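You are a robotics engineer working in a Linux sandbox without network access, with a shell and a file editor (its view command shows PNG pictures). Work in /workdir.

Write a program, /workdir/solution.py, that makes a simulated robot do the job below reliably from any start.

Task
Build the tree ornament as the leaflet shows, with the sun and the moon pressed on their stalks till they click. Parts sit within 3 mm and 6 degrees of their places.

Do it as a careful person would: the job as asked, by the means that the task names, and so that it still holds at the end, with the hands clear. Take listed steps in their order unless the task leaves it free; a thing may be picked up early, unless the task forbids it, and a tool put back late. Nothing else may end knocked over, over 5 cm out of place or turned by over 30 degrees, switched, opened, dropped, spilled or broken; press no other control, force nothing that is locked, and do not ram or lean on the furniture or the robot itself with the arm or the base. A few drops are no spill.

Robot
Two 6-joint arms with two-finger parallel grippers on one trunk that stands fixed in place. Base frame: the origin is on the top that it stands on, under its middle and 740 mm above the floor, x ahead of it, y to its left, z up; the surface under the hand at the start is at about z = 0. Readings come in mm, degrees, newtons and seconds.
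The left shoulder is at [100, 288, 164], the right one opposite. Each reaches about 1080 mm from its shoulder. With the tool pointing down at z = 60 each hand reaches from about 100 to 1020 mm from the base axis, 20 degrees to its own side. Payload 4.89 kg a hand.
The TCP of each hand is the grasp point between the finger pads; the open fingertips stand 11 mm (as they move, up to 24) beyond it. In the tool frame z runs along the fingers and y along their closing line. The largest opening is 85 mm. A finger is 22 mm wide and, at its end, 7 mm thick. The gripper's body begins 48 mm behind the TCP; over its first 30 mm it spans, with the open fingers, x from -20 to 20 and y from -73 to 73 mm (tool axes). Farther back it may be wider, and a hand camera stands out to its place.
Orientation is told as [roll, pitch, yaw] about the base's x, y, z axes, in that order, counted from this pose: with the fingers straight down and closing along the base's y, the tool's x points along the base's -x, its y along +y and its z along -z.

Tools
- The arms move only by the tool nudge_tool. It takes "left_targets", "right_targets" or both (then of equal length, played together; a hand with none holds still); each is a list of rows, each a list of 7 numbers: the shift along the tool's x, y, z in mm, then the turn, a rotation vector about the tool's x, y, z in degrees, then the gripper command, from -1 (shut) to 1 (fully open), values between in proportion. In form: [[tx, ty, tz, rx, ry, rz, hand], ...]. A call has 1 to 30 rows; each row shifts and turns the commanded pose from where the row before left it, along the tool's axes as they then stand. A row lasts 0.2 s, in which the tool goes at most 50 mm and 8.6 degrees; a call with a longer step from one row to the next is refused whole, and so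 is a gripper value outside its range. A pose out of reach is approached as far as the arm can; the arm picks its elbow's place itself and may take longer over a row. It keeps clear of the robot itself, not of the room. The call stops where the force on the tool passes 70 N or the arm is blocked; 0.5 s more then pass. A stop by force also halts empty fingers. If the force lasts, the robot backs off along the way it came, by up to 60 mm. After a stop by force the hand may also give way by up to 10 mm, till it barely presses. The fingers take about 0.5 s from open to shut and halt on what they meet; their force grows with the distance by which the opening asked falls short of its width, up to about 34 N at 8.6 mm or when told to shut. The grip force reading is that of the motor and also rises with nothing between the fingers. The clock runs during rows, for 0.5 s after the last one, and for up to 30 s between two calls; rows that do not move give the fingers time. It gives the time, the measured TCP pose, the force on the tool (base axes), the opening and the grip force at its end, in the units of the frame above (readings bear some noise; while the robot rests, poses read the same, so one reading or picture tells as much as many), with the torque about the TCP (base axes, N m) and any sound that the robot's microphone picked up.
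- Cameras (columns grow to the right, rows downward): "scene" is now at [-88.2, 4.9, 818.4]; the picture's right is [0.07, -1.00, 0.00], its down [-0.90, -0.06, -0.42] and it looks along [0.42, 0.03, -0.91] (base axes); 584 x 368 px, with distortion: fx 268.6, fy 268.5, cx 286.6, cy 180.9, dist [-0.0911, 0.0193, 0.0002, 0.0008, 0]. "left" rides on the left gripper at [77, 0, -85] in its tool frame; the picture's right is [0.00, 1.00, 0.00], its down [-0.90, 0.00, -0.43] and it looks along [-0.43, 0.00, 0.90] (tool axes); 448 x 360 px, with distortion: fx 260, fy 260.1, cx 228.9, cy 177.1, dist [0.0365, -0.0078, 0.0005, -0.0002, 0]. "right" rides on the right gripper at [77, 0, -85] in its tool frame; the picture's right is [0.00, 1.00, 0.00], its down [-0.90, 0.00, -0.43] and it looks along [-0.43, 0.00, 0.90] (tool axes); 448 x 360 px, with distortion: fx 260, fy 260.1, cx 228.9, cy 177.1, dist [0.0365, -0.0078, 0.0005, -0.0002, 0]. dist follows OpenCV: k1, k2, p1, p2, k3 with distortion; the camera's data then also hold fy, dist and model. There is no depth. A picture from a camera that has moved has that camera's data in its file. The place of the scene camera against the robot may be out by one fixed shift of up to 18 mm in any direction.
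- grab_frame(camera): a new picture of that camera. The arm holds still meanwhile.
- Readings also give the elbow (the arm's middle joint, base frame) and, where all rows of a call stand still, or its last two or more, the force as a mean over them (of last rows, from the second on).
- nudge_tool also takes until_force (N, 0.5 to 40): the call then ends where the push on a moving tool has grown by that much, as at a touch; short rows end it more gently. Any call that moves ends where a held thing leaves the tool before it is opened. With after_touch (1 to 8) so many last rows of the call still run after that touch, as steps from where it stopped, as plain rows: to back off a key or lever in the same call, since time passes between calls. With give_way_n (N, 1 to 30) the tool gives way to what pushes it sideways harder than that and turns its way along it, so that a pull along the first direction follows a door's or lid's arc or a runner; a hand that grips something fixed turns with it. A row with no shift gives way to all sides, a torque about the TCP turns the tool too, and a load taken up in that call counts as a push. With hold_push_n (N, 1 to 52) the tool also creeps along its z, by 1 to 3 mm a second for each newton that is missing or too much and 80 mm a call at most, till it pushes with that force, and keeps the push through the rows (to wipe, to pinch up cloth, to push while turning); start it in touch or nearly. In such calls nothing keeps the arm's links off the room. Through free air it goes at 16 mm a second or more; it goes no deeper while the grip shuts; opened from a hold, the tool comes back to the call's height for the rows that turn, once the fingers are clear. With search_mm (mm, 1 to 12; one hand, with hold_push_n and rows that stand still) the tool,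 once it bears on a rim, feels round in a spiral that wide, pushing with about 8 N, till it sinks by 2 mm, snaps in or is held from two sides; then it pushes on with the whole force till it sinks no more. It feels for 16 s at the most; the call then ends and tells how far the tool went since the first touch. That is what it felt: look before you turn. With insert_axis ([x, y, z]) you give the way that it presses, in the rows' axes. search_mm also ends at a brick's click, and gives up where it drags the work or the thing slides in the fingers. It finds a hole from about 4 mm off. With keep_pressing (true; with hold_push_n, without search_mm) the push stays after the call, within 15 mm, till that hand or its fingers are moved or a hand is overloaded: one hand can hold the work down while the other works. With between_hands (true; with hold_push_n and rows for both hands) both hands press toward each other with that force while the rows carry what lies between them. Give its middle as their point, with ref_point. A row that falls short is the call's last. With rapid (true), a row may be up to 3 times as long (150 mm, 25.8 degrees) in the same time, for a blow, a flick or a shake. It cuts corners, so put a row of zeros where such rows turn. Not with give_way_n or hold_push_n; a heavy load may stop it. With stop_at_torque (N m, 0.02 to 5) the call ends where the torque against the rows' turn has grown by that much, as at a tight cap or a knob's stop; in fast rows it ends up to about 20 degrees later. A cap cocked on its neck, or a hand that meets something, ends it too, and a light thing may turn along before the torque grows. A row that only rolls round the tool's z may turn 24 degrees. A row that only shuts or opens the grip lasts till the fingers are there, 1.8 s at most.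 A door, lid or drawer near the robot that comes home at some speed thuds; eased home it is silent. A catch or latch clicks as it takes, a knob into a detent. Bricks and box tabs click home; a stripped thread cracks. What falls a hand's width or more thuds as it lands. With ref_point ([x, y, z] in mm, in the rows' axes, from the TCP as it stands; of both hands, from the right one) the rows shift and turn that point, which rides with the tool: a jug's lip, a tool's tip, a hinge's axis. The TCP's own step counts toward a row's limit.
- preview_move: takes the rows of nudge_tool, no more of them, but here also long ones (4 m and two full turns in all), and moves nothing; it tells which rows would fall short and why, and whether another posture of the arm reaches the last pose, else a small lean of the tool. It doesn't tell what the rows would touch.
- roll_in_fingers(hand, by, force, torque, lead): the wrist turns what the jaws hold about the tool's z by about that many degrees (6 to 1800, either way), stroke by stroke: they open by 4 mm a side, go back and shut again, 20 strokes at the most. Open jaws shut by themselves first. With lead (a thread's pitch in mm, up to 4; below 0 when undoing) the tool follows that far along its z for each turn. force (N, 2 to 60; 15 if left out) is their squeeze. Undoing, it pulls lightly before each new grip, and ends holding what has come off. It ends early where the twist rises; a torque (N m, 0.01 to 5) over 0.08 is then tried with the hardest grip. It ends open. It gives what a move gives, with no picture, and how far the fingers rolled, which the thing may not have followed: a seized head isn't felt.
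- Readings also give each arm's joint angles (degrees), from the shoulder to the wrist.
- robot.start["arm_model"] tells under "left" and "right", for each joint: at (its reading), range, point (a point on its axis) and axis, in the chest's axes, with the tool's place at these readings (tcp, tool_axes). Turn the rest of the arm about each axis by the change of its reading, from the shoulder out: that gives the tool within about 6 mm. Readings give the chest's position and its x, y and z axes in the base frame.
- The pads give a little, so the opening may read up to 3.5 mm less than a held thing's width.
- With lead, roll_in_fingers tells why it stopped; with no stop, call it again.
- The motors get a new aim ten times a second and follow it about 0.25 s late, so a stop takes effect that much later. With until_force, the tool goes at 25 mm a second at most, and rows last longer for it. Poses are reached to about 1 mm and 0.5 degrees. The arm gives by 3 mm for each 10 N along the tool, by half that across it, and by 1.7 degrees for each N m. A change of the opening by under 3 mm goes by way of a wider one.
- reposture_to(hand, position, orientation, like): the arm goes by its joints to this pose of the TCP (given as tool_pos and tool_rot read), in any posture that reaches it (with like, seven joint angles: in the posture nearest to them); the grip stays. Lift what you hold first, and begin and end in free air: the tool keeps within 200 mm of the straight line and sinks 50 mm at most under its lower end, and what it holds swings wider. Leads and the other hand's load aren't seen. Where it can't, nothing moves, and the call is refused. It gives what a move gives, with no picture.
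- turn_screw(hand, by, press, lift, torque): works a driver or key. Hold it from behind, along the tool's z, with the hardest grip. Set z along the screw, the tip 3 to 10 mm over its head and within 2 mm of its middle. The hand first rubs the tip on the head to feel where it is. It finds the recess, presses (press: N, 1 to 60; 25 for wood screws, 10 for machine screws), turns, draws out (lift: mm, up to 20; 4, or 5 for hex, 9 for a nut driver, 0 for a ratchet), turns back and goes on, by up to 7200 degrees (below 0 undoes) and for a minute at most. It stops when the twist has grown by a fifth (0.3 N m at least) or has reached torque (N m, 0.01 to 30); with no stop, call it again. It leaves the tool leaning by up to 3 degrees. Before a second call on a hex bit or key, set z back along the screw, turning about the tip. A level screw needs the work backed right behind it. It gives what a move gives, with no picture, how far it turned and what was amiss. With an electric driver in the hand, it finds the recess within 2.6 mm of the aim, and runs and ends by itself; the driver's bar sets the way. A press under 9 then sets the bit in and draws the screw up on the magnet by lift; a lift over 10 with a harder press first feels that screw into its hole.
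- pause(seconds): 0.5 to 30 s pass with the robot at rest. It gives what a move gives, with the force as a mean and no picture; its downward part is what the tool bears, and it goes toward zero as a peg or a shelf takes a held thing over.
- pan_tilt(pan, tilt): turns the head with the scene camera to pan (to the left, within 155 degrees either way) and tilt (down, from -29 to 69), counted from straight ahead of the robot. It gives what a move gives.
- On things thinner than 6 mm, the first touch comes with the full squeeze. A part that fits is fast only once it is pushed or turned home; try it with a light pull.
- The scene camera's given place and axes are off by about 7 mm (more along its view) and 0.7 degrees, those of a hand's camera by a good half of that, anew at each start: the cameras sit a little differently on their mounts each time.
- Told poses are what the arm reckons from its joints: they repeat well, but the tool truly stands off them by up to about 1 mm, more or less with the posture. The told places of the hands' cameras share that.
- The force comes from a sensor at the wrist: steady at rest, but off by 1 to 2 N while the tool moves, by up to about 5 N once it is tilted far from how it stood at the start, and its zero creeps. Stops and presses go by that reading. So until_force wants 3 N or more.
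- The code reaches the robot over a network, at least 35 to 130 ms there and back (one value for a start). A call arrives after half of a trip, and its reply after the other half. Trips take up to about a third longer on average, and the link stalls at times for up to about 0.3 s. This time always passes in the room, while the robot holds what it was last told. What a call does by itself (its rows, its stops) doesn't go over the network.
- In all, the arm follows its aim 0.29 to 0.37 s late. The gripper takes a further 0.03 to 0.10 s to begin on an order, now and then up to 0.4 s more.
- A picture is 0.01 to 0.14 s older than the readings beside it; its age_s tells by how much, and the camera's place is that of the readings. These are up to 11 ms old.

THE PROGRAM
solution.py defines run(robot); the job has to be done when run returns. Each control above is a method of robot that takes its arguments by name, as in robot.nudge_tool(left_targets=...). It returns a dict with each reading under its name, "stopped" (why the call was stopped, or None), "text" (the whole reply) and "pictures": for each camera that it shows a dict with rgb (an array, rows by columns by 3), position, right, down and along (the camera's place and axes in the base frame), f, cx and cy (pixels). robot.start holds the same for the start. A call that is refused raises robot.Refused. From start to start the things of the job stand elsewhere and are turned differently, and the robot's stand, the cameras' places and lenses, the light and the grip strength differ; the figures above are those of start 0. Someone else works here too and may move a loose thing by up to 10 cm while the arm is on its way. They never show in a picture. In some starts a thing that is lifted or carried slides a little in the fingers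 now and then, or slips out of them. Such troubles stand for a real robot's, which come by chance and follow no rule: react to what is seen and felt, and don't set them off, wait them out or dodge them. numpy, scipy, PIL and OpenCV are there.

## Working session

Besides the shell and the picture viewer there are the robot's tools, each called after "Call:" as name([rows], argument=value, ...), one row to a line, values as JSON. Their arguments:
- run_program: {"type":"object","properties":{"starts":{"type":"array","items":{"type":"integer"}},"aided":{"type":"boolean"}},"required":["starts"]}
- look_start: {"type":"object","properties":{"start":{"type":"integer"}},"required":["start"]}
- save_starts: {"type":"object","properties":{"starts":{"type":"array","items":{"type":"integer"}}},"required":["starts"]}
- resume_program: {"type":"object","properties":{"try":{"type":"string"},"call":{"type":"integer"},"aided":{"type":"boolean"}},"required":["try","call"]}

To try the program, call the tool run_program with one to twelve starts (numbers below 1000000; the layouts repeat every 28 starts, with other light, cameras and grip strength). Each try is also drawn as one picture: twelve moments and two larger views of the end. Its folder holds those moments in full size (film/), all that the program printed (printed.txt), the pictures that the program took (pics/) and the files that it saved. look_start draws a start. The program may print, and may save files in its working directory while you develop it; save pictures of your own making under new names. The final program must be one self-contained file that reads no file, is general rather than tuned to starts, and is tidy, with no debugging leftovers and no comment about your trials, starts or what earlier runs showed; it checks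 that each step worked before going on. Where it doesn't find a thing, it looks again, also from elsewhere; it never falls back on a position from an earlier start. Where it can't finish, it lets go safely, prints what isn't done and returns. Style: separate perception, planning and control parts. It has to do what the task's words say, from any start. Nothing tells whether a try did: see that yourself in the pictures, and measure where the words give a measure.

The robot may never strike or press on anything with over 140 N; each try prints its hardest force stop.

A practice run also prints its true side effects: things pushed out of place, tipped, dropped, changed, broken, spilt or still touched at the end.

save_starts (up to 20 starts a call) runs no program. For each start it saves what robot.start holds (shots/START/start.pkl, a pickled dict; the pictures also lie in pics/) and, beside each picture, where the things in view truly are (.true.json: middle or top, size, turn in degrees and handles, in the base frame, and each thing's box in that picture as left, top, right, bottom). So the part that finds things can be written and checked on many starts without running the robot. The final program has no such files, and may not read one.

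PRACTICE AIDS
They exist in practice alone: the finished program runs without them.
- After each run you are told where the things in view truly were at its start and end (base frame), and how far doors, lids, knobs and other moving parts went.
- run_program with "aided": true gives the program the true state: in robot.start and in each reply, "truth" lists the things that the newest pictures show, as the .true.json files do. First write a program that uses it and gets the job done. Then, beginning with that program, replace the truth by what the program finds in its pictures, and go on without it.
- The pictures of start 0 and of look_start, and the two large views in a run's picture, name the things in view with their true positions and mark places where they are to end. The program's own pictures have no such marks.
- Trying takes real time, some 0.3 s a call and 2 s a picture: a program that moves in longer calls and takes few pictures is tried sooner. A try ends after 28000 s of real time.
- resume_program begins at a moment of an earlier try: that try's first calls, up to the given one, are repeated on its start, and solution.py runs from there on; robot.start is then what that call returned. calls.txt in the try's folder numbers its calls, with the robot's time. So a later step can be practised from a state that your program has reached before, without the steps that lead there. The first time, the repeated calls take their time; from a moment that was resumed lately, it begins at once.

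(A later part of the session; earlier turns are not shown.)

Call:
run_program(starts=[148,149,150,151,152,153,154,155,156,157,158,159])

```text
start 148: the program ran to its end; ended at 613 s after 321 calls; force stops 0; side effects: none; picture: runs/039_start148/film.png
truly, at the start (base frame, mm): tall wooden tree half middle [385.0, 180.0, 66.0], turned -90.0 degrees; green resin tree half middle [385.0, -240.0, 72.0], turned -90.0 degrees; short wooden tree half middle [195.0, 180.0, 53.0], turned -90.0 degrees; teal resin tree half middle [195.0, -240.0, 54.0], turned -90.0 degrees; tall wooden tree half middle [290.0, 180.0, 66.0], turned -90.0 degrees; green resin tree half middle [290.0, -240.0, 72.0], turned -90.0 degrees; long walnut stalk middle [245.0, -325.0, 86.0], turned -90.0 degrees; short walnut stalk middle [245.0, 265.0, 66.0], turned -90.0 degrees; white moon ball middle [338.0, -212.0, 27.0], turned -103.0 degrees; ornament leaflet middle [559.0, -64.0, 133.0], turned -90.0 degrees; red t-shirt middle [568.0, 377.0, 31.0], its own corners (two of the hem, then the upper outer ends) [[645.0, 384.0, 1.0], [573.0, 374.0, 1.0], [517.0, 478.0, 1.0], [622.0, 302.0, 1.0]], the middle of its top edge [483.0, 401.0, 5.0], 20% lying open; blue ornament base middle [287.0, -30.0, 28.0], turned -90.0 degrees; ornament parts board middle [285.0, -30.0, 15.0], turned -90.0 degrees
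truly, at the end (base frame, mm): tall wooden tree half middle [267.0, 65.0, 77.0], turned -90.0 degrees; green resin tree half middle [266.0, -125.0, 98.0], turned 0.0 degrees; short wooden tree half middle [259.0, -30.0, 64.0], turned -90.0 degrees; teal resin tree half middle [259.0, -30.0, 80.0], turned 0.0 degrees; tall wooden tree half middle [267.0, -125.0, 77.0], turned -90.0 degrees; green resin tree half middle [266.0, 65.0, 98.0], turned 0.0 degrees; long walnut stalk middle [327.0, 18.0, 97.0], turned -30.0 degrees; short walnut stalk middle [327.0, -78.0, 77.0], turned -117.0 degrees; orange sun ball middle [327.0, 18.0, 178.0], turned -138.0 degrees; white moon ball middle [327.0, -78.0, 133.0], turned -87.0 degrees; red t-shirt middle [568.0, 377.0, 31.0], its own corners (two of the hem, then the upper outer ends) [[645.0, 384.0, 1.0], [573.0, 374.0, 1.0], [517.0, 478.0, 1.0], [622.0, 302.0, 1.0]], the middle of its top edge [483.0, 401.0, 5.0], 20% lying open; ornament leaflet middle [559.0, -64.0, 133.0], turned -90.0 degrees
The ornament is built.

start 149: the program ran to its end; ended at 588 s after 302 calls; force stops 0; side effects: none; picture: runs/039_start149/film.png
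truly, at the start (base frame, mm): tall wooden tree half middle [335.0, 230.0, 66.0], turned -90.0 degrees; green resin tree half middle [335.0, -190.0, 72.0], turned -90.0 degrees; short wooden tree half middle [145.0, 230.0, 53.0], turned -90.0 degrees; teal resin tree half middle [145.0, -190.0, 54.0], turned -90.0 degrees; tall wooden tree half middle [240.0, 230.0, 66.0], turned -90.0 degrees; green resin tree half middle [240.0, -190.0, 72.0], turned -90.0 degrees; long walnut stalk middle [195.0, -275.0, 86.0], turned -90.0 degrees; orange sun ball middle [99.0, 144.0, 31.0], turned -8.0 degrees; white moon ball middle [376.0, -259.0, 27.0], turned 20.0 degrees; ornament leaflet middle [524.0, 12.0, 133.0], turned -89.0 degrees; red t-shirt middle [518.0, 427.0, 31.0], its own corners (two of the hem, then the upper outer ends) [[595.0, 434.0, 1.0], [523.0, 424.0, 1.0], [467.0, 528.0, 1.0], [572.0, 352.0, 1.0]], the middle of its top edge [433.0, 451.0, 5.0], 20% lying open; blue ornament base middle [237.0, 20.0, 28.0], turned -90.0 degrees; ornament parts board middle [235.0, 20.0, 15.0], turned -90.0 degrees
truly, at the end (base frame, mm): tall wooden tree half middle [217.0, 115.0, 77.0], turned -90.0 degrees; green resin tree half middle [217.0, -75.0, 98.0], turned 0.0 degrees; short wooden tree half middle [209.0, 20.0, 64.0], turned -90.0 degrees; teal resin tree half middle [209.0, 20.0, 80.0], turned 0.0 degrees; tall wooden tree half middle [217.0, -75.0, 77.0], turned -90.0 degrees; green resin tree half middle [216.0, 115.0, 98.0], turned 0.0 degrees; long walnut stalk middle [277.0, 68.0, 97.0], turned -30.0 degrees; short walnut stalk middle [277.0, -28.0, 77.0], turned -150.0 degrees; orange sun ball middle [277.0, 68.0, 178.0], turned 7.0 degrees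; white moon ball middle [277.0, -28.0, 133.0], turned 64.0 degrees; red t-shirt middle [518.0, 427.0, 31.0], its own corners (two of the hem, then the upper outer ends) [[595.0, 434.0, 1.0], [523.0, 424.0, 1.0], [467.0, 528.0, 1.0], [572.0, 352.0, 1.0]], the middle of its top edge [433.0, 451.0, 5.0], 20% lying open
The ornament is built.

start 150: the program ran to its end; ended at 699 s after 351 calls; force stops 0; side effects: none; picture: runs/039_start150/film.png
truly, at the start (base frame, mm): tall wooden tree half middle [435.0, 130.0, 66.0], turned -90.0 degrees; green resin tree half middle [435.0, -290.0, 72.0], turned -90.0 degrees; short wooden tree half middle [245.0, 130.0, 53.0], turned -90.0 degrees; teal resin tree half middle [245.0, -290.0, 54.0], turned -90.0 degrees; tall wooden tree half middle [340.0, 130.0, 66.0], turned -90.0 degrees; green resin tree half middle [340.0, -290.0, 72.0], turned -90.0 degrees; long walnut stalk middle [295.0, -375.0, 86.0], turned -90.0 degrees; short walnut stalk middle [295.0, 215.0, 66.0], turned -90.0 degrees; orange sun ball middle [466.0, -101.0, 31.0], turned -63.0 degrees; white moon ball middle [545.0, -319.0, 13.0], turned -84.0 degrees; ornament leaflet middle [607.0, -83.0, 133.0], turned -91.0 degrees; red t-shirt middle [618.0, 327.0, 31.0], its own corners (two of the hem, then the upper outer ends) [[695.0, 334.0, 1.0], [623.0, 324.0, 1.0], [567.0, 428.0, 1.0], [672.0, 252.0, 1.0]], the middle of its top edge [533.0, 351.0, 5.0], 20% lying open; blue ornament base middle [337.0, -80.0, 28.0], turned -90.0 degrees; ornament parts board middle [335.0, -80.0, 15.0], turned -90.0 degrees
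truly, at the end (base frame, mm): tall wooden tree half middle [318.0, 15.0, 77.0], turned -90.0 degrees; green resin tree half middle [316.0, -175.0, 98.0], turned 0.0 degrees; short wooden tree half middle [310.0, -80.0, 64.0], turned -90.0 degrees; teal resin tree half middle [310.0, -80.0, 80.0], turned 0.0 degrees; tall wooden tree half middle [317.0, -175.0, 77.0], turned -90.0 degrees; green resin tree half middle [318.0, 15.0, 98.0], turned 0.0 degrees; long walnut stalk middle [377.0, -32.0, 97.0], turned 58.0 degrees; short walnut stalk middle [377.0, -128.0, 77.0], turned -119.0 degrees; orange sun ball middle [377.0, -32.0, 178.0], turned -47.0 degrees; white moon ball middle [377.0, -128.0, 133.0], turned -21.0 degrees; red t-shirt middle [618.0, 327.0, 31.0], its own corners (two of the hem, then the upper outer ends) [[695.0, 334.0, 1.0], [623.0, 324.0, 1.0], [567.0, 428.0, 1.0], [672.0, 252.0, 1.0]], the middle of its top edge [533.0, 351.0, 5.0], 20% lying open; ornament leaflet middle [607.0, -83.0, 133.0], turned -91.0 degrees
Trying again: the long stalk did not go into its seat.
Trying again: the moon has to be taken another way.
The ornament is built.

start 151: the program ran to its end; ended at 585 s after 306 calls; force stops 0; side effects: none; picture: runs/039_start151/film.png
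truly, at the start (base frame, mm): tall wooden tree half middle [435.0, 180.0, 66.0], turned -90.0 degrees; green resin tree half middle [435.0, -240.0, 72.0], turned -90.0 degrees; short wooden tree half middle [245.0, 180.0, 53.0], turned -90.0 degrees; teal resin tree half middle [245.0, -240.0, 54.0], turned -90.0 degrees; tall wooden tree half middle [340.0, 180.0, 66.0], turned -90.0 degrees; green resin tree half middle [340.0, -240.0, 72.0], turned -90.0 degrees; long walnut stalk middle [295.0, -325.0, 86.0], turned -90.0 degrees; short walnut stalk middle [295.0, 265.0, 66.0], turned -90.0 degrees; orange sun ball middle [162.0, 189.0, 17.0], turned -126.0 degrees; white moon ball middle [196.0, -270.0, 27.0], turned 79.0 degrees; red t-shirt middle [618.0, 377.0, 31.0], its own corners (two of the hem, then the upper outer ends) [[695.0, 384.0, 1.0], [623.0, 374.0, 1.0], [567.0, 478.0, 1.0], [672.0, 302.0, 1.0]], the middle of its top edge [533.0, 401.0, 5.0], 20% lying open; ornament leaflet middle [608.0, -62.0, 133.0], turned -92.0 degrees; blue ornament base middle [337.0, -30.0, 28.0], turned -90.0 degrees; ornament parts board middle [335.0, -30.0, 15.0], turned -90.0 degrees
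truly, at the end (base frame, mm): tall wooden tree half middle [316.0, 65.0, 77.0], turned -90.0 degrees; green resin tree half middle [316.0, -124.0, 98.0], turned 0.0 degrees; short wooden tree half middle [308.0, -30.0, 64.0], turned -90.0 degrees; teal resin tree half middle [308.0, -30.0, 80.0], turned 0.0 degrees; tall wooden tree half middle [316.0, -125.0, 77.0], turned -90.0 degrees; green resin tree half middle [316.0, 66.0, 98.0], turned 0.0 degrees; long walnut stalk middle [377.0, 18.0, 97.0], turned -26.0 degrees; short walnut stalk middle [376.0, -78.0, 77.0], turned -120.0 degrees; orange sun ball middle [377.0, 18.0, 178.0], turned -122.0 degrees; white moon ball middle [376.0, -78.0, 133.0], turned 94.0 degrees; red t-shirt middle [618.0, 377.0, 31.0], its own corners (two of the hem, then the upper outer ends) [[695.0, 384.0, 1.0], [623.0, 374.0, 1.0], [567.0, 478.0, 1.0], [672.0, 302.0, 1.0]], the middle of its top edge [533.0, 401.0, 5.0], 20% lying open; ornament leaflet middle [608.0, -62.0, 133.0], turned -92.0 degrees
Trying again: the right arm cannot reach.
The ornament is built.

start 152: the program ran to its end; ended at 554 s after 317 calls; force stops 0; side effects: none; picture: runs/039_start152/film.png
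truly, at the start (base frame, mm): tall wooden tree half middle [385.0, 180.0, 66.0], turned -90.0 degrees; green resin tree half middle [385.0, -240.0, 72.0], turned -90.0 degrees; short wooden tree half middle [195.0, 180.0, 53.0], turned -90.0 degrees; teal resin tree half middle [195.0, -240.0, 54.0], turned -90.0 degrees; tall wooden tree half middle [290.0, 180.0, 66.0], turned -90.0 degrees; green resin tree half middle [290.0, -240.0, 72.0], turned -90.0 degrees; long walnut stalk middle [245.0, -325.0, 86.0], turned -90.0 degrees; short walnut stalk middle [245.0, 265.0, 66.0], turned -90.0 degrees; white moon ball middle [392.0, -40.0, 27.0], turned -171.0 degrees; ornament leaflet middle [559.0, -70.0, 133.0], turned -92.0 degrees; red t-shirt middle [568.0, 377.0, 31.0], its own corners (two of the hem, then the upper outer ends) [[645.0, 384.0, 1.0], [573.0, 374.0, 1.0], [517.0, 478.0, 1.0], [622.0, 302.0, 1.0]], the middle of its top edge [483.0, 401.0, 5.0], 20% lying open; blue ornament base middle [287.0, -30.0, 28.0], turned -90.0 degrees; ornament parts board middle [285.0, -30.0, 15.0], turned -90.0 degrees
truly, at the end (base frame, mm): tall wooden tree half middle [267.0, 65.0, 77.0], turned -90.0 degrees; green resin tree half middle [266.0, -126.0, 98.0], turned 0.0 degrees; short wooden tree half middle [259.0, -30.0, 64.0], turned -90.0 degrees; teal resin tree half middle [259.0, -30.0, 80.0], turned 0.0 degrees; tall wooden tree half middle [266.0, -125.0, 77.0], turned -90.0 degrees; green resin tree half middle [267.0, 66.0, 98.0], turned 0.0 degrees; long walnut stalk middle [327.0, 18.0, 97.0], turned -30.0 degrees; short walnut stalk middle [327.0, -78.0, 77.0], turned -120.0 degrees; orange sun ball middle [327.0, 18.0, 178.0], turned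 72.0 degrees; white moon ball middle [327.0, -78.0, 133.0], turned -171.0 degrees; red t-shirt middle [568.0, 377.0, 31.0], its own corners (two of the hem, then the upper outer ends) [[645.0, 384.0, 1.0], [573.0, 374.0, 1.0], [517.0, 478.0, 1.0], [622.0, 302.0, 1.0]], the middle of its top edge [483.0, 401.0, 5.0], 20% lying open; ornament leaflet middle [559.0, -70.0, 133.0], turned -92.0 degrees
The ornament is built.

start 153: the program ran to its end; ended at 588 s after 301 calls; force stops 0; side effects: none; picture: runs/039_start153/film.png
truly, at the start (base frame, mm): tall wooden tree half middle [385.0, 180.0, 66.0], turned -90.0 degrees; green resin tree half middle [385.0, -240.0, 72.0], turned -90.0 degrees; short wooden tree half middle [195.0, 180.0, 53.0], turned -90.0 degrees; teal resin tree half middle [195.0, -240.0, 54.0], turned -90.0 degrees; tall wooden tree half middle [290.0, 180.0, 66.0], turned -90.0 degrees; green resin tree half middle [290.0, -240.0, 72.0], turned -90.0 degrees; long walnut stalk middle [245.0, -325.0, 86.0], turned -90.0 degrees; short walnut stalk middle [245.0, 265.0, 66.0], turned -90.0 degrees; orange sun ball middle [339.0, 225.0, 31.0], turned -43.0 degrees; white moon ball middle [240.0, 191.0, 27.0], turned 136.0 degrees; ornament leaflet middle [571.0, -1.0, 133.0], turned -89.0 degrees; red t-shirt middle [567.0, 377.0, 31.0], its own corners (two of the hem, then the upper outer ends) [[645.0, 384.0, 1.0], [573.0, 374.0, 1.0], [516.0, 478.0, 1.0], [621.0, 302.0, 1.0]], the middle of its top edge [483.0, 401.0, 5.0], 20% lying open; blue ornament base middle [287.0, -30.0, 28.0], turned -90.0 degrees; ornament parts board middle [285.0, -30.0, 15.0], turned -90.0 degrees
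truly, at the end (base frame, mm): tall wooden tree half middle [267.0, 65.0, 77.0], turned -90.0 degrees; green resin tree half middle [268.0, -125.0, 98.0], turned 0.0 degrees; short wooden tree half middle [259.0, -30.0, 64.0], turned -90.0 degrees; teal resin tree half middle [259.0, -30.0, 80.0], turned 0.0 degrees; tall wooden tree half middle [267.0, -125.0, 77.0], turned -90.0 degrees; green resin tree half middle [267.0, 65.0, 98.0], turned 0.0 degrees; long walnut stalk middle [327.0, 18.0, 97.0], turned -30.0 degrees; short walnut stalk middle [327.0, -78.0, 77.0], turned -120.0 degrees; orange sun ball middle [327.0, 18.0, 178.0], turned -74.0 degrees; white moon ball middle [327.0, -78.0, 133.0], turned 105.0 degrees; red t-shirt middle [567.0, 377.0, 31.0], its own corners (two of the hem, then the upper outer ends) [[645.0, 384.0, 1.0], [573.0, 374.0, 1.0], [516.0, 478.0, 1.0], [621.0, 302.0, 1.0]], the middle of its top edge [483.0, 401.0, 5.0], 20% lying open
The ornament is built.

start 154: the program ran to its end; ended at 544 s after 299 calls; force stops 0; side effects: none; picture: runs/039_start154/film.png
truly, at the start (base frame, mm): tall wooden tree half middle [335.0, 230.0, 66.0], turned -90.0 degrees; green resin tree half middle [335.0, -190.0, 72.0], turned -90.0 degrees; short wooden tree half middle [145.0, 230.0, 53.0], turned -90.0 degrees; teal resin tree half middle [145.0, -190.0, 54.0], turned -90.0 degrees; tall wooden tree half middle [240.0, 230.0, 66.0], turned -90.0 degrees; green resin tree half middle [240.0, -190.0, 72.0], turned -90.0 degrees; long walnut stalk middle [195.0, -275.0, 86.0], turned -90.0 degrees; short walnut stalk middle [195.0, 315.0, 66.0], turned -90.0 degrees; orange sun ball middle [59.0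, 173.0, 17.0], turned -74.0 degrees; white moon ball middle [94.0, -180.0, 27.0], turned -93.0 degrees; ornament leaflet middle [500.0, 1.0, 133.0], turned -89.0 degrees; red t-shirt middle [518.0, 427.0, 31.0], its own corners (two of the hem, then the upper outer ends) [[595.0, 434.0, 1.0], [523.0, 424.0, 1.0], [467.0, 528.0, 1.0], [572.0, 352.0, 1.0]], the middle of its top edge [433.0, 451.0, 5.0], 20% lying open; blue ornament base middle [237.0, 20.0, 28.0], turned -90.0 degrees; ornament parts board middle [235.0, 20.0, 15.0], turned -90.0 degrees
truly, at the end (base frame, mm): tall wooden tree half middle [217.0, 116.0, 77.0], turned -90.0 degrees; green resin tree half middle [216.0, -74.0, 98.0], turned 0.0 degrees; short wooden tree half middle [209.0, 21.0, 64.0], turned -90.0 degrees; teal resin tree half middle [209.0, 21.0, 80.0], turned 0.0 degrees; tall wooden tree half middle [216.0, -74.0, 77.0], turned -90.0 degrees; green resin tree half middle [217.0, 116.0, 98.0], turned 0.0 degrees; long walnut stalk middle [277.0, 69.0, 97.0], turned -31.0 degrees; short walnut stalk middle [277.0, -27.0, 77.0], turned -150.0 degrees; orange sun ball middle [277.0, 69.0, 178.0], turned -61.0 degrees; white moon ball middle [277.0, -27.0, 133.0], turned -92.0 degrees; red t-shirt middle [518.0, 427.0, 31.0], its own corners (two of the hem, then the upper outer ends) [[595.0, 434.0, 1.0], [523.0, 424.0, 1.0], [467.0, 528.0, 1.0], [572.0, 352.0, 1.0]], the middle of its top edge [433.0, 451.0, 5.0], 20% lying open
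The ornament is built.

start 155: the program ran to its end; ended at 599 s after 303 calls; force stops 0; side effects: none; picture: runs/039_start155/film.png
truly, at the start (base frame, mm): tall wooden tree half middle [335.0, 230.0, 66.0], turned -90.0 degrees; green resin tree half middle [335.0, -190.0, 72.0], turned -90.0 degrees; short wooden tree half middle [145.0, 230.0, 53.0], turned -90.0 degrees; teal resin tree half middle [145.0, -190.0, 54.0], turned -90.0 degrees; tall wooden tree half middle [240.0, 230.0, 66.0], turned -90.0 degrees; green resin tree half middle [240.0, -190.0, 72.0], turned -90.0 degrees; long walnut stalk middle [195.0, -275.0, 86.0], turned -90.0 degrees; short walnut stalk middle [195.0, 315.0, 66.0], turned -90.0 degrees; orange sun ball middle [104.0, -225.0, 31.0], turned 8.0 degrees; white moon ball middle [256.0, -344.0, 13.0], turned 97.0 degrees; red t-shirt middle [518.0, 427.0, 31.0], its own corners (two of the hem, then the upper outer ends) [[595.0, 434.0, 1.0], [523.0, 424.0, 1.0], [467.0, 528.0, 1.0], [572.0, 352.0, 1.0]], the middle of its top edge [433.0, 451.0, 5.0], 20% lying open; ornament leaflet middle [510.0, 50.0, 133.0], turned -88.0 degrees; blue ornament base middle [237.0, 20.0, 28.0], turned -90.0 degrees
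truly, at the end (base frame, mm): tall wooden tree half middle [217.0, 115.0, 77.0], turned -90.0 degrees; green resin tree half middle [218.0, -75.0, 98.0], turned 0.0 degrees; short wooden tree half middle [210.0, 20.0, 64.0], turned -90.0 degrees; teal resin tree half middle [210.0, 20.0, 80.0], turned 0.0 degrees; tall wooden tree half middle [218.0, -75.0, 77.0], turned -90.0 degrees; green resin tree half middle [217.0, 115.0, 98.0], turned 0.0 degrees; long walnut stalk middle [277.0, 68.0, 97.0], turned -31.0 degrees; short walnut stalk middle [277.0, -28.0, 77.0], turned -148.0 degrees; orange sun ball middle [277.0, 68.0, 178.0], turned 23.0 degrees; white moon ball middle [277.0, -28.0, 133.0], turned 157.0 degrees; red t-shirt middle [518.0, 427.0, 31.0], its own corners (two of the hem, then the upper outer ends) [[595.0, 434.0, 1.0], [523.0, 424.0, 1.0], [467.0, 528.0, 1.0], [572.0, 352.0, 1.0]], the middle of its top edge [433.0, 451.0, 5.0], 20% lying open; ornament leaflet middle [510.0, 50.0, 133.0], turned -88.0 degrees
The ornament is built.

start 156: the program ran to its end; ended at 587 s after 303 calls; force stops 0; side effects: none; picture: runs/039_start156/film.png
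truly, at the start (base frame, mm): tall wooden tree half middle [335.0, 180.0, 66.0], turned -90.0 degrees; green resin tree half middle [335.0, -240.0, 72.0], turned -90.0 degrees; short wooden tree half middle [145.0, 180.0, 53.0], turned -90.0 degrees; teal resin tree half middle [145.0, -240.0, 54.0], turned -90.0 degrees; tall wooden tree half middle [240.0, 180.0, 66.0], turned -90.0 degrees; green resin tree half middle [240.0, -240.0, 72.0], turned -90.0 degrees; long walnut stalk middle [195.0, -325.0, 86.0], turned -90.0 degrees; short walnut stalk middle [195.0, 265.0, 66.0], turned -90.0 degrees; orange sun ball middle [101.0, -12.0, 31.0], turned 139.0 degrees; white moon ball middle [91.0, 164.0, 27.0], turned -148.0 degrees; ornament leaflet middle [521.0, -6.0, 133.0], turned -88.0 degrees; red t-shirt middle [518.0, 377.0, 31.0], its own corners (two of the hem, then the upper outer ends) [[595.0, 384.0, 1.0], [523.0, 374.0, 1.0], [467.0, 478.0, 1.0], [572.0, 302.0, 1.0]], the middle of its top edge [433.0, 401.0, 5.0], 20% lying open
truly, at the end (base frame, mm): tall wooden tree half middle [216.0, 65.0, 77.0], turned -90.0 degrees; green resin tree half middle [216.0, -124.0, 98.0], turned 0.0 degrees; short wooden tree half middle [208.0, -30.0, 64.0], turned -90.0 degrees; teal resin tree half middle [208.0, -30.0, 80.0], turned 0.0 degrees; tall wooden tree half middle [216.0, -125.0, 77.0], turned -90.0 degrees; green resin tree half middle [216.0, 65.0, 98.0], turned 0.0 degrees; long walnut stalk middle [276.0, 18.0, 97.0], turned -31.0 degrees; short walnut stalk middle [276.0, -77.0, 77.0], turned -150.0 degrees; orange sun ball middle [276.0, 18.0, 178.0], turned 124.0 degrees; white moon ball middle [276.0, -77.0, 133.0], turned -148.0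 degrees; red t-shirt middle [518.0, 377.0, 31.0], its own corners (two of the hem, then the upper outer ends) [[595.0, 384.0, 1.0], [523.0, 374.0, 1.0], [467.0, 478.0, 1.0], [572.0, 302.0, 1.0]], the middle of its top edge [433.0, 401.0, 5.0], 20% lying open
The ornament is built.

start 157: the program ran to its end; ended at 539 s after 301 calls; force stops 0; side effects: none; picture: runs/039_start157/film.png
truly, at the start (base frame, mm): tall wooden tree half middle [335.0, 230.0, 66.0], turned -90.0 degrees; green resin tree half middle [335.0, -190.0, 72.0], turned -90.0 degrees; short wooden tree half middle [145.0, 230.0, 53.0], turned -90.0 degrees; teal resin tree half middle [145.0, -190.0, 54.0], turned -90.0 degrees; tall wooden tree half middle [240.0, 230.0, 66.0], turned -90.0 degrees; green resin tree half middle [240.0, -190.0, 72.0], turned -90.0 degrees; long walnut stalk middle [195.0, -275.0, 86.0], turned -90.0 degrees; orange sun ball middle [66.0, -148.0, 17.0], turned -142.0 degrees; white moon ball middle [339.0, -16.0, 28.0], turned 0.0 degrees; red t-shirt middle [518.0, 427.0, 31.0], its own corners (two of the hem, then the upper outer ends) [[595.0, 434.0, 1.0], [523.0, 424.0, 1.0], [467.0, 528.0, 1.0], [572.0, 352.0, 1.0]], the middle of its top edge [433.0, 451.0, 5.0], 20% lying open; ornament leaflet middle [510.0, 25.0, 133.0], turned -86.0 degrees
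truly, at the end (base frame, mm): tall wooden tree half middle [216.0, 115.0, 77.0], turned -90.0 degrees; green resin tree half middle [217.0, -76.0, 98.0], turned 0.0 degrees; short wooden tree half middle [209.0, 20.0, 64.0], turned -90.0 degrees; teal resin tree half middle [209.0, 21.0, 80.0], turned 0.0 degrees; tall wooden tree half middle [217.0, -75.0, 77.0], turned -90.0 degrees; green resin tree half middle [216.0, 115.0, 98.0], turned 0.0 degrees; long walnut stalk middle [277.0, 68.0, 97.0], turned -30.0 degrees; short walnut stalk middle [277.0, -28.0, 77.0], turned -148.0 degrees; orange sun ball middle [277.0, 68.0, 178.0], turned -157.0 degrees; white moon ball middle [277.0, -28.0, 133.0], turned 16.0 degrees; red t-shirt middle [518.0, 427.0, 31.0], its own corners (two of the hem, then the upper outer ends) [[595.0, 434.0, 1.0], [523.0, 424.0, 1.0], [467.0, 528.0, 1.0], [572.0, 352.0, 1.0]], the middle of its top edge [433.0, 451.0, 5.0], 20% lying open
The ornament is built.

start 158: the program ran to its end; ended at 566 s after 305 calls; force stops 0; side effects: none; picture: runs/039_start158/film.png
truly, at the start (base frame, mm): tall wooden tree half middle [385.0, 230.0, 66.0], turned -90.0 degrees; green resin tree half middle [385.0, -190.0, 72.0], turned -90.0 degrees; short wooden tree half middle [195.0, 230.0, 53.0], turned -90.0 degrees; teal resin tree half middle [195.0, -190.0, 54.0], turned -90.0 degrees; tall wooden tree half middle [290.0, 230.0, 66.0], turned -90.0 degrees; green resin tree half middle [290.0, -190.0, 72.0], turned -90.0 degrees; long walnut stalk middle [245.0, -275.0, 86.0], turned -90.0 degrees; short walnut stalk middle [245.0, 315.0, 66.0], turned -90.0 degrees; orange sun ball middle [402.0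, 59.0, 31.0], turned -60.0 degrees; white moon ball middle [101.0, 189.0, 13.0], turned -38.0 degrees; ornament leaflet middle [563.0, 54.0, 133.0], turned -85.0 degrees; red t-shirt middle [568.0, 427.0, 31.0], its own corners (two of the hem, then the upper outer ends) [[645.0, 434.0, 1.0], [573.0, 424.0, 1.0], [517.0, 528.0, 1.0], [622.0, 352.0, 1.0]], the middle of its top edge [483.0, 451.0, 5.0], 20% lying open; blue ornament base middle [287.0, 20.0, 28.0], turned -90.0 degrees; ornament parts board middle [285.0, 20.0, 15.0], turned -90.0 degrees
truly, at the end (base frame, mm): tall wooden tree half middle [268.0, 115.0, 77.0], turned -90.0 degrees; green resin tree half middle [267.0, -75.0, 98.0], turned 0.0 degrees; short wooden tree half middle [259.0, 20.0, 64.0], turned -90.0 degrees; teal resin tree half middle [259.0, 20.0, 80.0], turned 0.0 degrees; tall wooden tree half middle [267.0, -75.0, 77.0], turned -91.0 degrees; green resin tree half middle [268.0, 115.0, 98.0], turned 0.0 degrees; long walnut stalk middle [327.0, 68.0, 97.0], turned -29.0 degrees; short walnut stalk middle [327.0, -28.0, 77.0], turned -148.0 degrees; orange sun ball middle [327.0, 68.0, 178.0], turned -60.0 degrees; white moon ball middle [327.0, -28.0, 133.0], turned -39.0 degrees; red t-shirt middle [568.0, 427.0, 31.0], its own corners (two of the hem, then the upper outer ends) [[645.0, 434.0, 1.0], [573.0, 424.0, 1.0], [517.0, 528.0, 1.0], [622.0, 352.0, 1.0]], the middle of its top edge [483.0, 451.0, 5.0], 20% lying open; ornament leaflet middle [563.0, 54.0, 133.0], turned -85.0 degrees
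The ornament is built.

start 159: the program ran to its end; ended at 800 s after 394 calls; force stops 0; side effects: none; picture: runs/039_start159/film.png
truly, at the start (base frame, mm): tall wooden tree half middle [335.0, 230.0, 66.0], turned -90.0 degrees; green resin tree half middle [335.0, -190.0, 72.0], turned -90.0 degrees; short wooden tree half middle [145.0, 230.0, 53.0], turned -90.0 degrees; teal resin tree half middle [145.0, -190.0, 54.0], turned -90.0 degrees; tall wooden tree half middle [240.0, 230.0, 66.0], turned -90.0 degrees; green resin tree half middle [240.0, -190.0, 72.0], turned -90.0 degrees; long walnut stalk middle [195.0, -275.0, 86.0], turned -90.0 degrees; short walnut stalk middle [195.0, 315.0, 66.0], turned -90.0 degrees; orange sun ball middle [98.0, -228.0, 31.0], turned 58.0 degrees; white moon ball middle [150.0, -327.0, 13.0], turned 127.0 degrees; ornament leaflet middle [508.0, 27.0, 133.0], turned -91.0 degrees; red t-shirt middle [518.0, 427.0, 31.0], its own corners (two of the hem, then the upper outer ends) [[595.0, 434.0, 1.0], [523.0, 424.0, 1.0], [467.0, 528.0, 1.0], [572.0, 352.0, 1.0]], the middle of its top edge [433.0, 451.0, 5.0], 20% lying open
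truly, at the end (base frame, mm): tall wooden tree half middle [217.0, 115.0, 77.0], turned -90.0 degrees; green resin tree half middle [218.0, -75.0, 98.0], turned 0.0 degrees; short wooden tree half middle [208.0, 20.0, 64.0], turned -90.0 degrees; teal resin tree half middle [208.0, 20.0, 80.0], turned 0.0 degrees; tall wooden tree half middle [218.0, -75.0, 77.0], turned -90.0 degrees; green resin tree half middle [216.0, 115.0, 98.0], turned 0.0 degrees; long walnut stalk middle [277.0, 68.0, 97.0], turned -32.0 degrees; short walnut stalk middle [277.0, -28.0, 77.0], turned -150.0 degrees; orange sun ball middle [277.0, 68.0, 178.0], turned 59.0 degrees; white moon ball middle [277.0, -28.0, 133.0], turned 22.0 degrees; red t-shirt middle [518.0, 427.0, 31.0], its own corners (two of the hem, then the upper outer ends) [[595.0, 434.0, 1.0], [523.0, 424.0, 1.0], [467.0, 528.0, 1.0], [572.0, 352.0, 1.0]], the middle of its top edge [433.0, 451.0, 5.0], 20% lying open; ornament leaflet middle [508.0, 27.0, 133.0], turned -91.0 degrees
Trying again: the left arm cannot reach.
The ornament is built.
```

```bash
cd /workdir && grep -l "cannot reach" runs/*/printed.txt; for s in 151 159; do echo == $s; ls runs/039_start$s/pics | grep png | sort -n | sed 's/.png//' | tr '\n' ' '; echo; awk '{printf "%s:%s%s ", $1, int($2), ($4=="grab_frame"?"G":($4=="pan_tilt"?"PT":""))}' runs/039_start$s/calls.txt | cut -c1-3600; echo; done
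```

```text
runs/015_start27/printed.txt
runs/015_start3/printed.txt
runs/015_start42/printed.txt
runs/015_start43/printed.txt
runs/015_start47/printed.txt
runs/018_start1/printed.txt
runs/019_start11/printed.txt
runs/019_start26/printed.txt
runs/021_start77/printed.txt
runs/022_start103/printed.txt
runs/022_start80/printed.txt
runs/023_start114/printed.txt
runs/031_start142/printed.txt
runs/039_start151/printed.txt
runs/039_start159/printed.txt
== 151
000_left 000_right 000_scene 004_scene 008_right 012_right 015_right 019_right 024_left 028_left 032_left 035_left 039_left 043_left 054_left 063_left 067_left 072_right 076_right 086_right 094_right 098_right 102_right 105_right 109_right 112_right 115_right 123_right 131_right 134_right 139_left 142_left 145_left 150_left 152_left 160_left 168_left 171_left 174_left 178_left 187_left 194_left 198_left 201_left 204_left 213_left 222_left 225_left 228_left 232_left 240_left 250_left 253_left 258_right 261_right 270_right 277_right 280_right 284_right 287_right 295_right 305_left 308_left 313_right 316_right 324_right 332_right 335_right 338_right 341_right 346_left 349_left 
1:1PT 2:3 3:5 4:5G 5:11 6:12 7:12G 8:15 9:16 10:16G 11:20 12:21 13:21G 14:24 15:25 16:25G 17:31 18:34 19:35 20:35G 21:39 22:40 23:40G 24:43 25:44 26:44G 27:48 28:49 29:49G 30:57 31:58 32:58G 33:62 34:63 35:63G 36:68 37:71 38:72 39:74 40:76 41:79 42:80 43:80G 44:82 45:85 46:86 47:88 48:90 49:92 50:92G 51:95 52:96 53:96G 54:101 55:104 56:105 57:105G 58:109 59:110 60:110G 61:113 62:116 63:117 64:119 65:121 66:125 67:126 68:126G 69:128 70:131 71:132 72:134 73:137 74:139 75:139G 76:142 77:143 78:143G 79:150 80:151 81:151G 82:156 83:157 84:157G 85:160 86:161 87:161G 88:165 89:166 90:166G 91:171 92:171G 93:173 94:175 95:176 96:178 97:181 98:182 99:182G 100:184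 101:187 102:188 103:190 104:192 105:194 106:194G 107:197 108:198 109:198G 110:201 111:204 112:205 113:205G 114:208 115:209 116:209G 117:212 118:213 119:213G 120:220 121:222 122:223 123:223G 124:226 125:226G 126:228 127:230 128:231 129:233 130:236 131:237 132:237G 133:239 134:241 135:242 136:244 137:246 138:247 139:247G 140:251 141:251 142:252G 143:255 144:255 145:255G 146:261 147:261 148:262G 149:264 150:267 151:268 152:269 153:271 154:275 155:275 156:275G 157:277 158:280 159:281 160:283 161:286 162:287 163:287G 164:294 165:295 166:295G 167:298 168:299 169:299G 170:304 171:305 172:305G 173:308 174:310 175:312 176:313 177:315 178:319 179:320 180:320G 181:322 182:324 183:328 184:329 185:331 186:333 187:335 188:335G 189:338 190:339 191:339G 192:343 193:344 194:344G 195:348 196:349 197:349G 198:351 199:354 200:355 201:357 202:359 203:361 204:362 205:362G 206:364 207:366 208:384 209:386 210:388 211:391 212:393 213:393G 214:398 215:399 216:399G 217:402 218:408 219:409 220:409G 221:415 222:416 223:416G 224:419 225:422 226:423 227:424 228:426 229:430 230:431 231:431G 232:433 233:438 234:439 235:441 236:444 237:446 238:446G 239:452 240:453 241:453G 242:456 243:457 244:457G 245:461 246:462 247:462G 248:465 249:467 250:469 251:470 252:472 253:477 254:478 255:478G 256:480 257:486 258:487 259:489 260:493 261:498 262:502 263:503 264:503G 265:508 266:509 267:509G 268:513 269:516 270:517 271:518G 272:522 273:523 274:523G 275:526 276:528 277:530 278:531 279:533 280:537 281:538 282:538G 283:540 284:546 285:547 286:549 287:553 288:554 289:554G 290:560 291:561 292:561G 293:563 294:564 295:564G 296:568 297:568 298:569G 299:572 300:575 301:576 302:576G 303:580 304:581 305:581G 306:585 

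== 159
000_left 000_right 000_scene 004_scene 008_right 012_right 015_right 019_right 024_left 028_left 032_left 035_left 039_left 043_left 053_left 062_left 065_left 070_right 074_right 084_right 093_right 097_right 102_left 105_left 109_left 112_left 115_scene 118_left 122_left 125_left 129_left 134_right 137_right 140_right 144_right 147_right 150_right 154_right 157_right 160_right 165_left 168_left 172_left 174_left 181_right 183_scene 186_left 190_right 193_right 197_right 200_right 203_right 208_left 211_left 214_left 217_left 224_left 232_left 235_left 239_right 242_right 246_right 249_right 251_right 258_right 266_right 269_right 273_left 277_left 285_left 293_left 296_left 299_left 302_left 311_left 318_left 321_left 325_left 328_left 336_left 344_left 347_left 351_right 354_right 363_right 370_right 373_right 376_right 380_right 388_right 395_right 399_right 402_right 405_right 413_right 421_right 424_right 427_right 430_right 434_left 437_left 
1:1PT 2:3 3:4 4:4G 5:12 6:13 7:13G 8:16 9:17 10:17G 11:21 12:21 13:22G 14:25 15:26 16:26G 17:32 18:35 19:36 20:36G 21:40 22:41 23:41G 24:44 25:45 26:45G 27:49 28:50 29:50G 30:58 31:59 32:59G 33:62 34:63 35:63G 36:65 37:68 38:69 39:71 40:73 41:76 42:77 43:77G 44:79 45:82 46:83 47:85 48:87 49:88 50:88G 51:92 52:93 53:93G 54:96 55:100 56:100 57:101G 58:106 59:106 60:107G 61:110 62:112 63:114 64:115 65:117 66:121 67:122 68:122G 69:124 70:126 71:144 72:146 73:148 74:150 75:151 76:151G 77:155 78:156 79:156G 80:159 81:163 82:164 83:164G 84:170 85:171 86:171G 87:174 88:175 89:175G 90:181 91:182 92:182G 93:189 94:189G 95:193 96:194 97:194G 98:200 99:201 100:201G 101:204 102:205 103:205G 104:211 105:212 106:212G 107:219 108:223 109:224 110:224G 111:230 112:231 113:231G 114:233 115:234 116:234G 117:239 118:240 119:240G 120:246 121:246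 122:247G 123:249 124:250 125:250G 126:253 127:254 128:254G 129:259 130:260 131:260G 132:264 133:265 134:265G 135:283 136:288 137:289 138:289G 139:294 140:294 141:295G 142:300 143:301 144:301G 145:305 146:306G 147:307 148:309 149:314 150:317 151:318 152:318G 153:322 154:322G 155:326 156:327 157:327G 158:331 159:333 160:334 161:334G 162:337 163:338 164:338G 165:343 166:344 167:344G 168:348 169:349 170:349G 171:354 172:355 173:355G 174:372 175:379 176:379 177:380G 178:384 179:385 180:385G 181:390 182:391 183:391G 184:398 185:398G 186:400 187:402 188:403 189:405 190:410 191:411 192:411G 193:413 194:415 195:416 196:418 197:420 198:421 199:421G 200:425 201:425 202:426G 203:430 204:433 205:434 206:434G 207:439 208:440 209:440G 210:444 211:445 212:445G 213:451 214:452 215:452G 216:455 217:455G 218:458 219:459 220:460 221:462 222:466 223:467 224:467G 225:469 226:471 227:472 228:474 229:477 230:478 231:478G 232:481 233:482 234:482G 235:486 236:492 237:493 238:493G 239:500 240:501 241:501G 242:504 243:507 244:508 245:509 246:511 247:514 248:515 249:515G 250:517 251:520 252:521 253:523 254:526 255:527 256:527G 257:533 258:534 259:535G 260:538 261:539 262:539G 263:545 264:546 265:546G 266:549 267:552 268:554 269:555 270:557 271:561 272:562 273:562G 274:563 275:566 276:567 277:569 278:573 279:574 280:574G 281:580 282:581 283:581G 284:585 285:586 286:586G 287:591 288:592 289:592G 290:595 291:598 292:599 293:600 294:602 295:605 296:606 297:606G 298:608 299:611 300:612 301:614 302:616 303:618 304:618G 305:623 306:624 307:624G 308:627 309:633 310:634 311:634G 312:639 313:640 314:640G 315:645 316:647 317:649 318:650 319:652 320:656 321:657 322:657G 323:659 324:664 325:665 326:667 327:671 328:672 329:673G 330:679 331:680 332:680G 333:683 334:684 335:684G 336:688 337:689 338:689G 339:691 340:694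 341:696 342:697 343:699 344:703 345:704 346:704G 347:706 348:712 349:713 350:715 351:719 352:720 353:720G 354:726 355:727 356:727G 357:731 358:732 359:732G 360:735 361:736 362:736G 363:739 364:742 365:743 366:744 367:746 368:750 369:751 370:751G 371:753 372:759 373:760 374:762 375:766 376:767 377:768G 378:774 379:775 380:775G 381:776 382:777 383:778G 384:781 385:782 386:782G 387:786 388:789 389:790 390:790G 391:795 392:795 393:796G 394:799 
```

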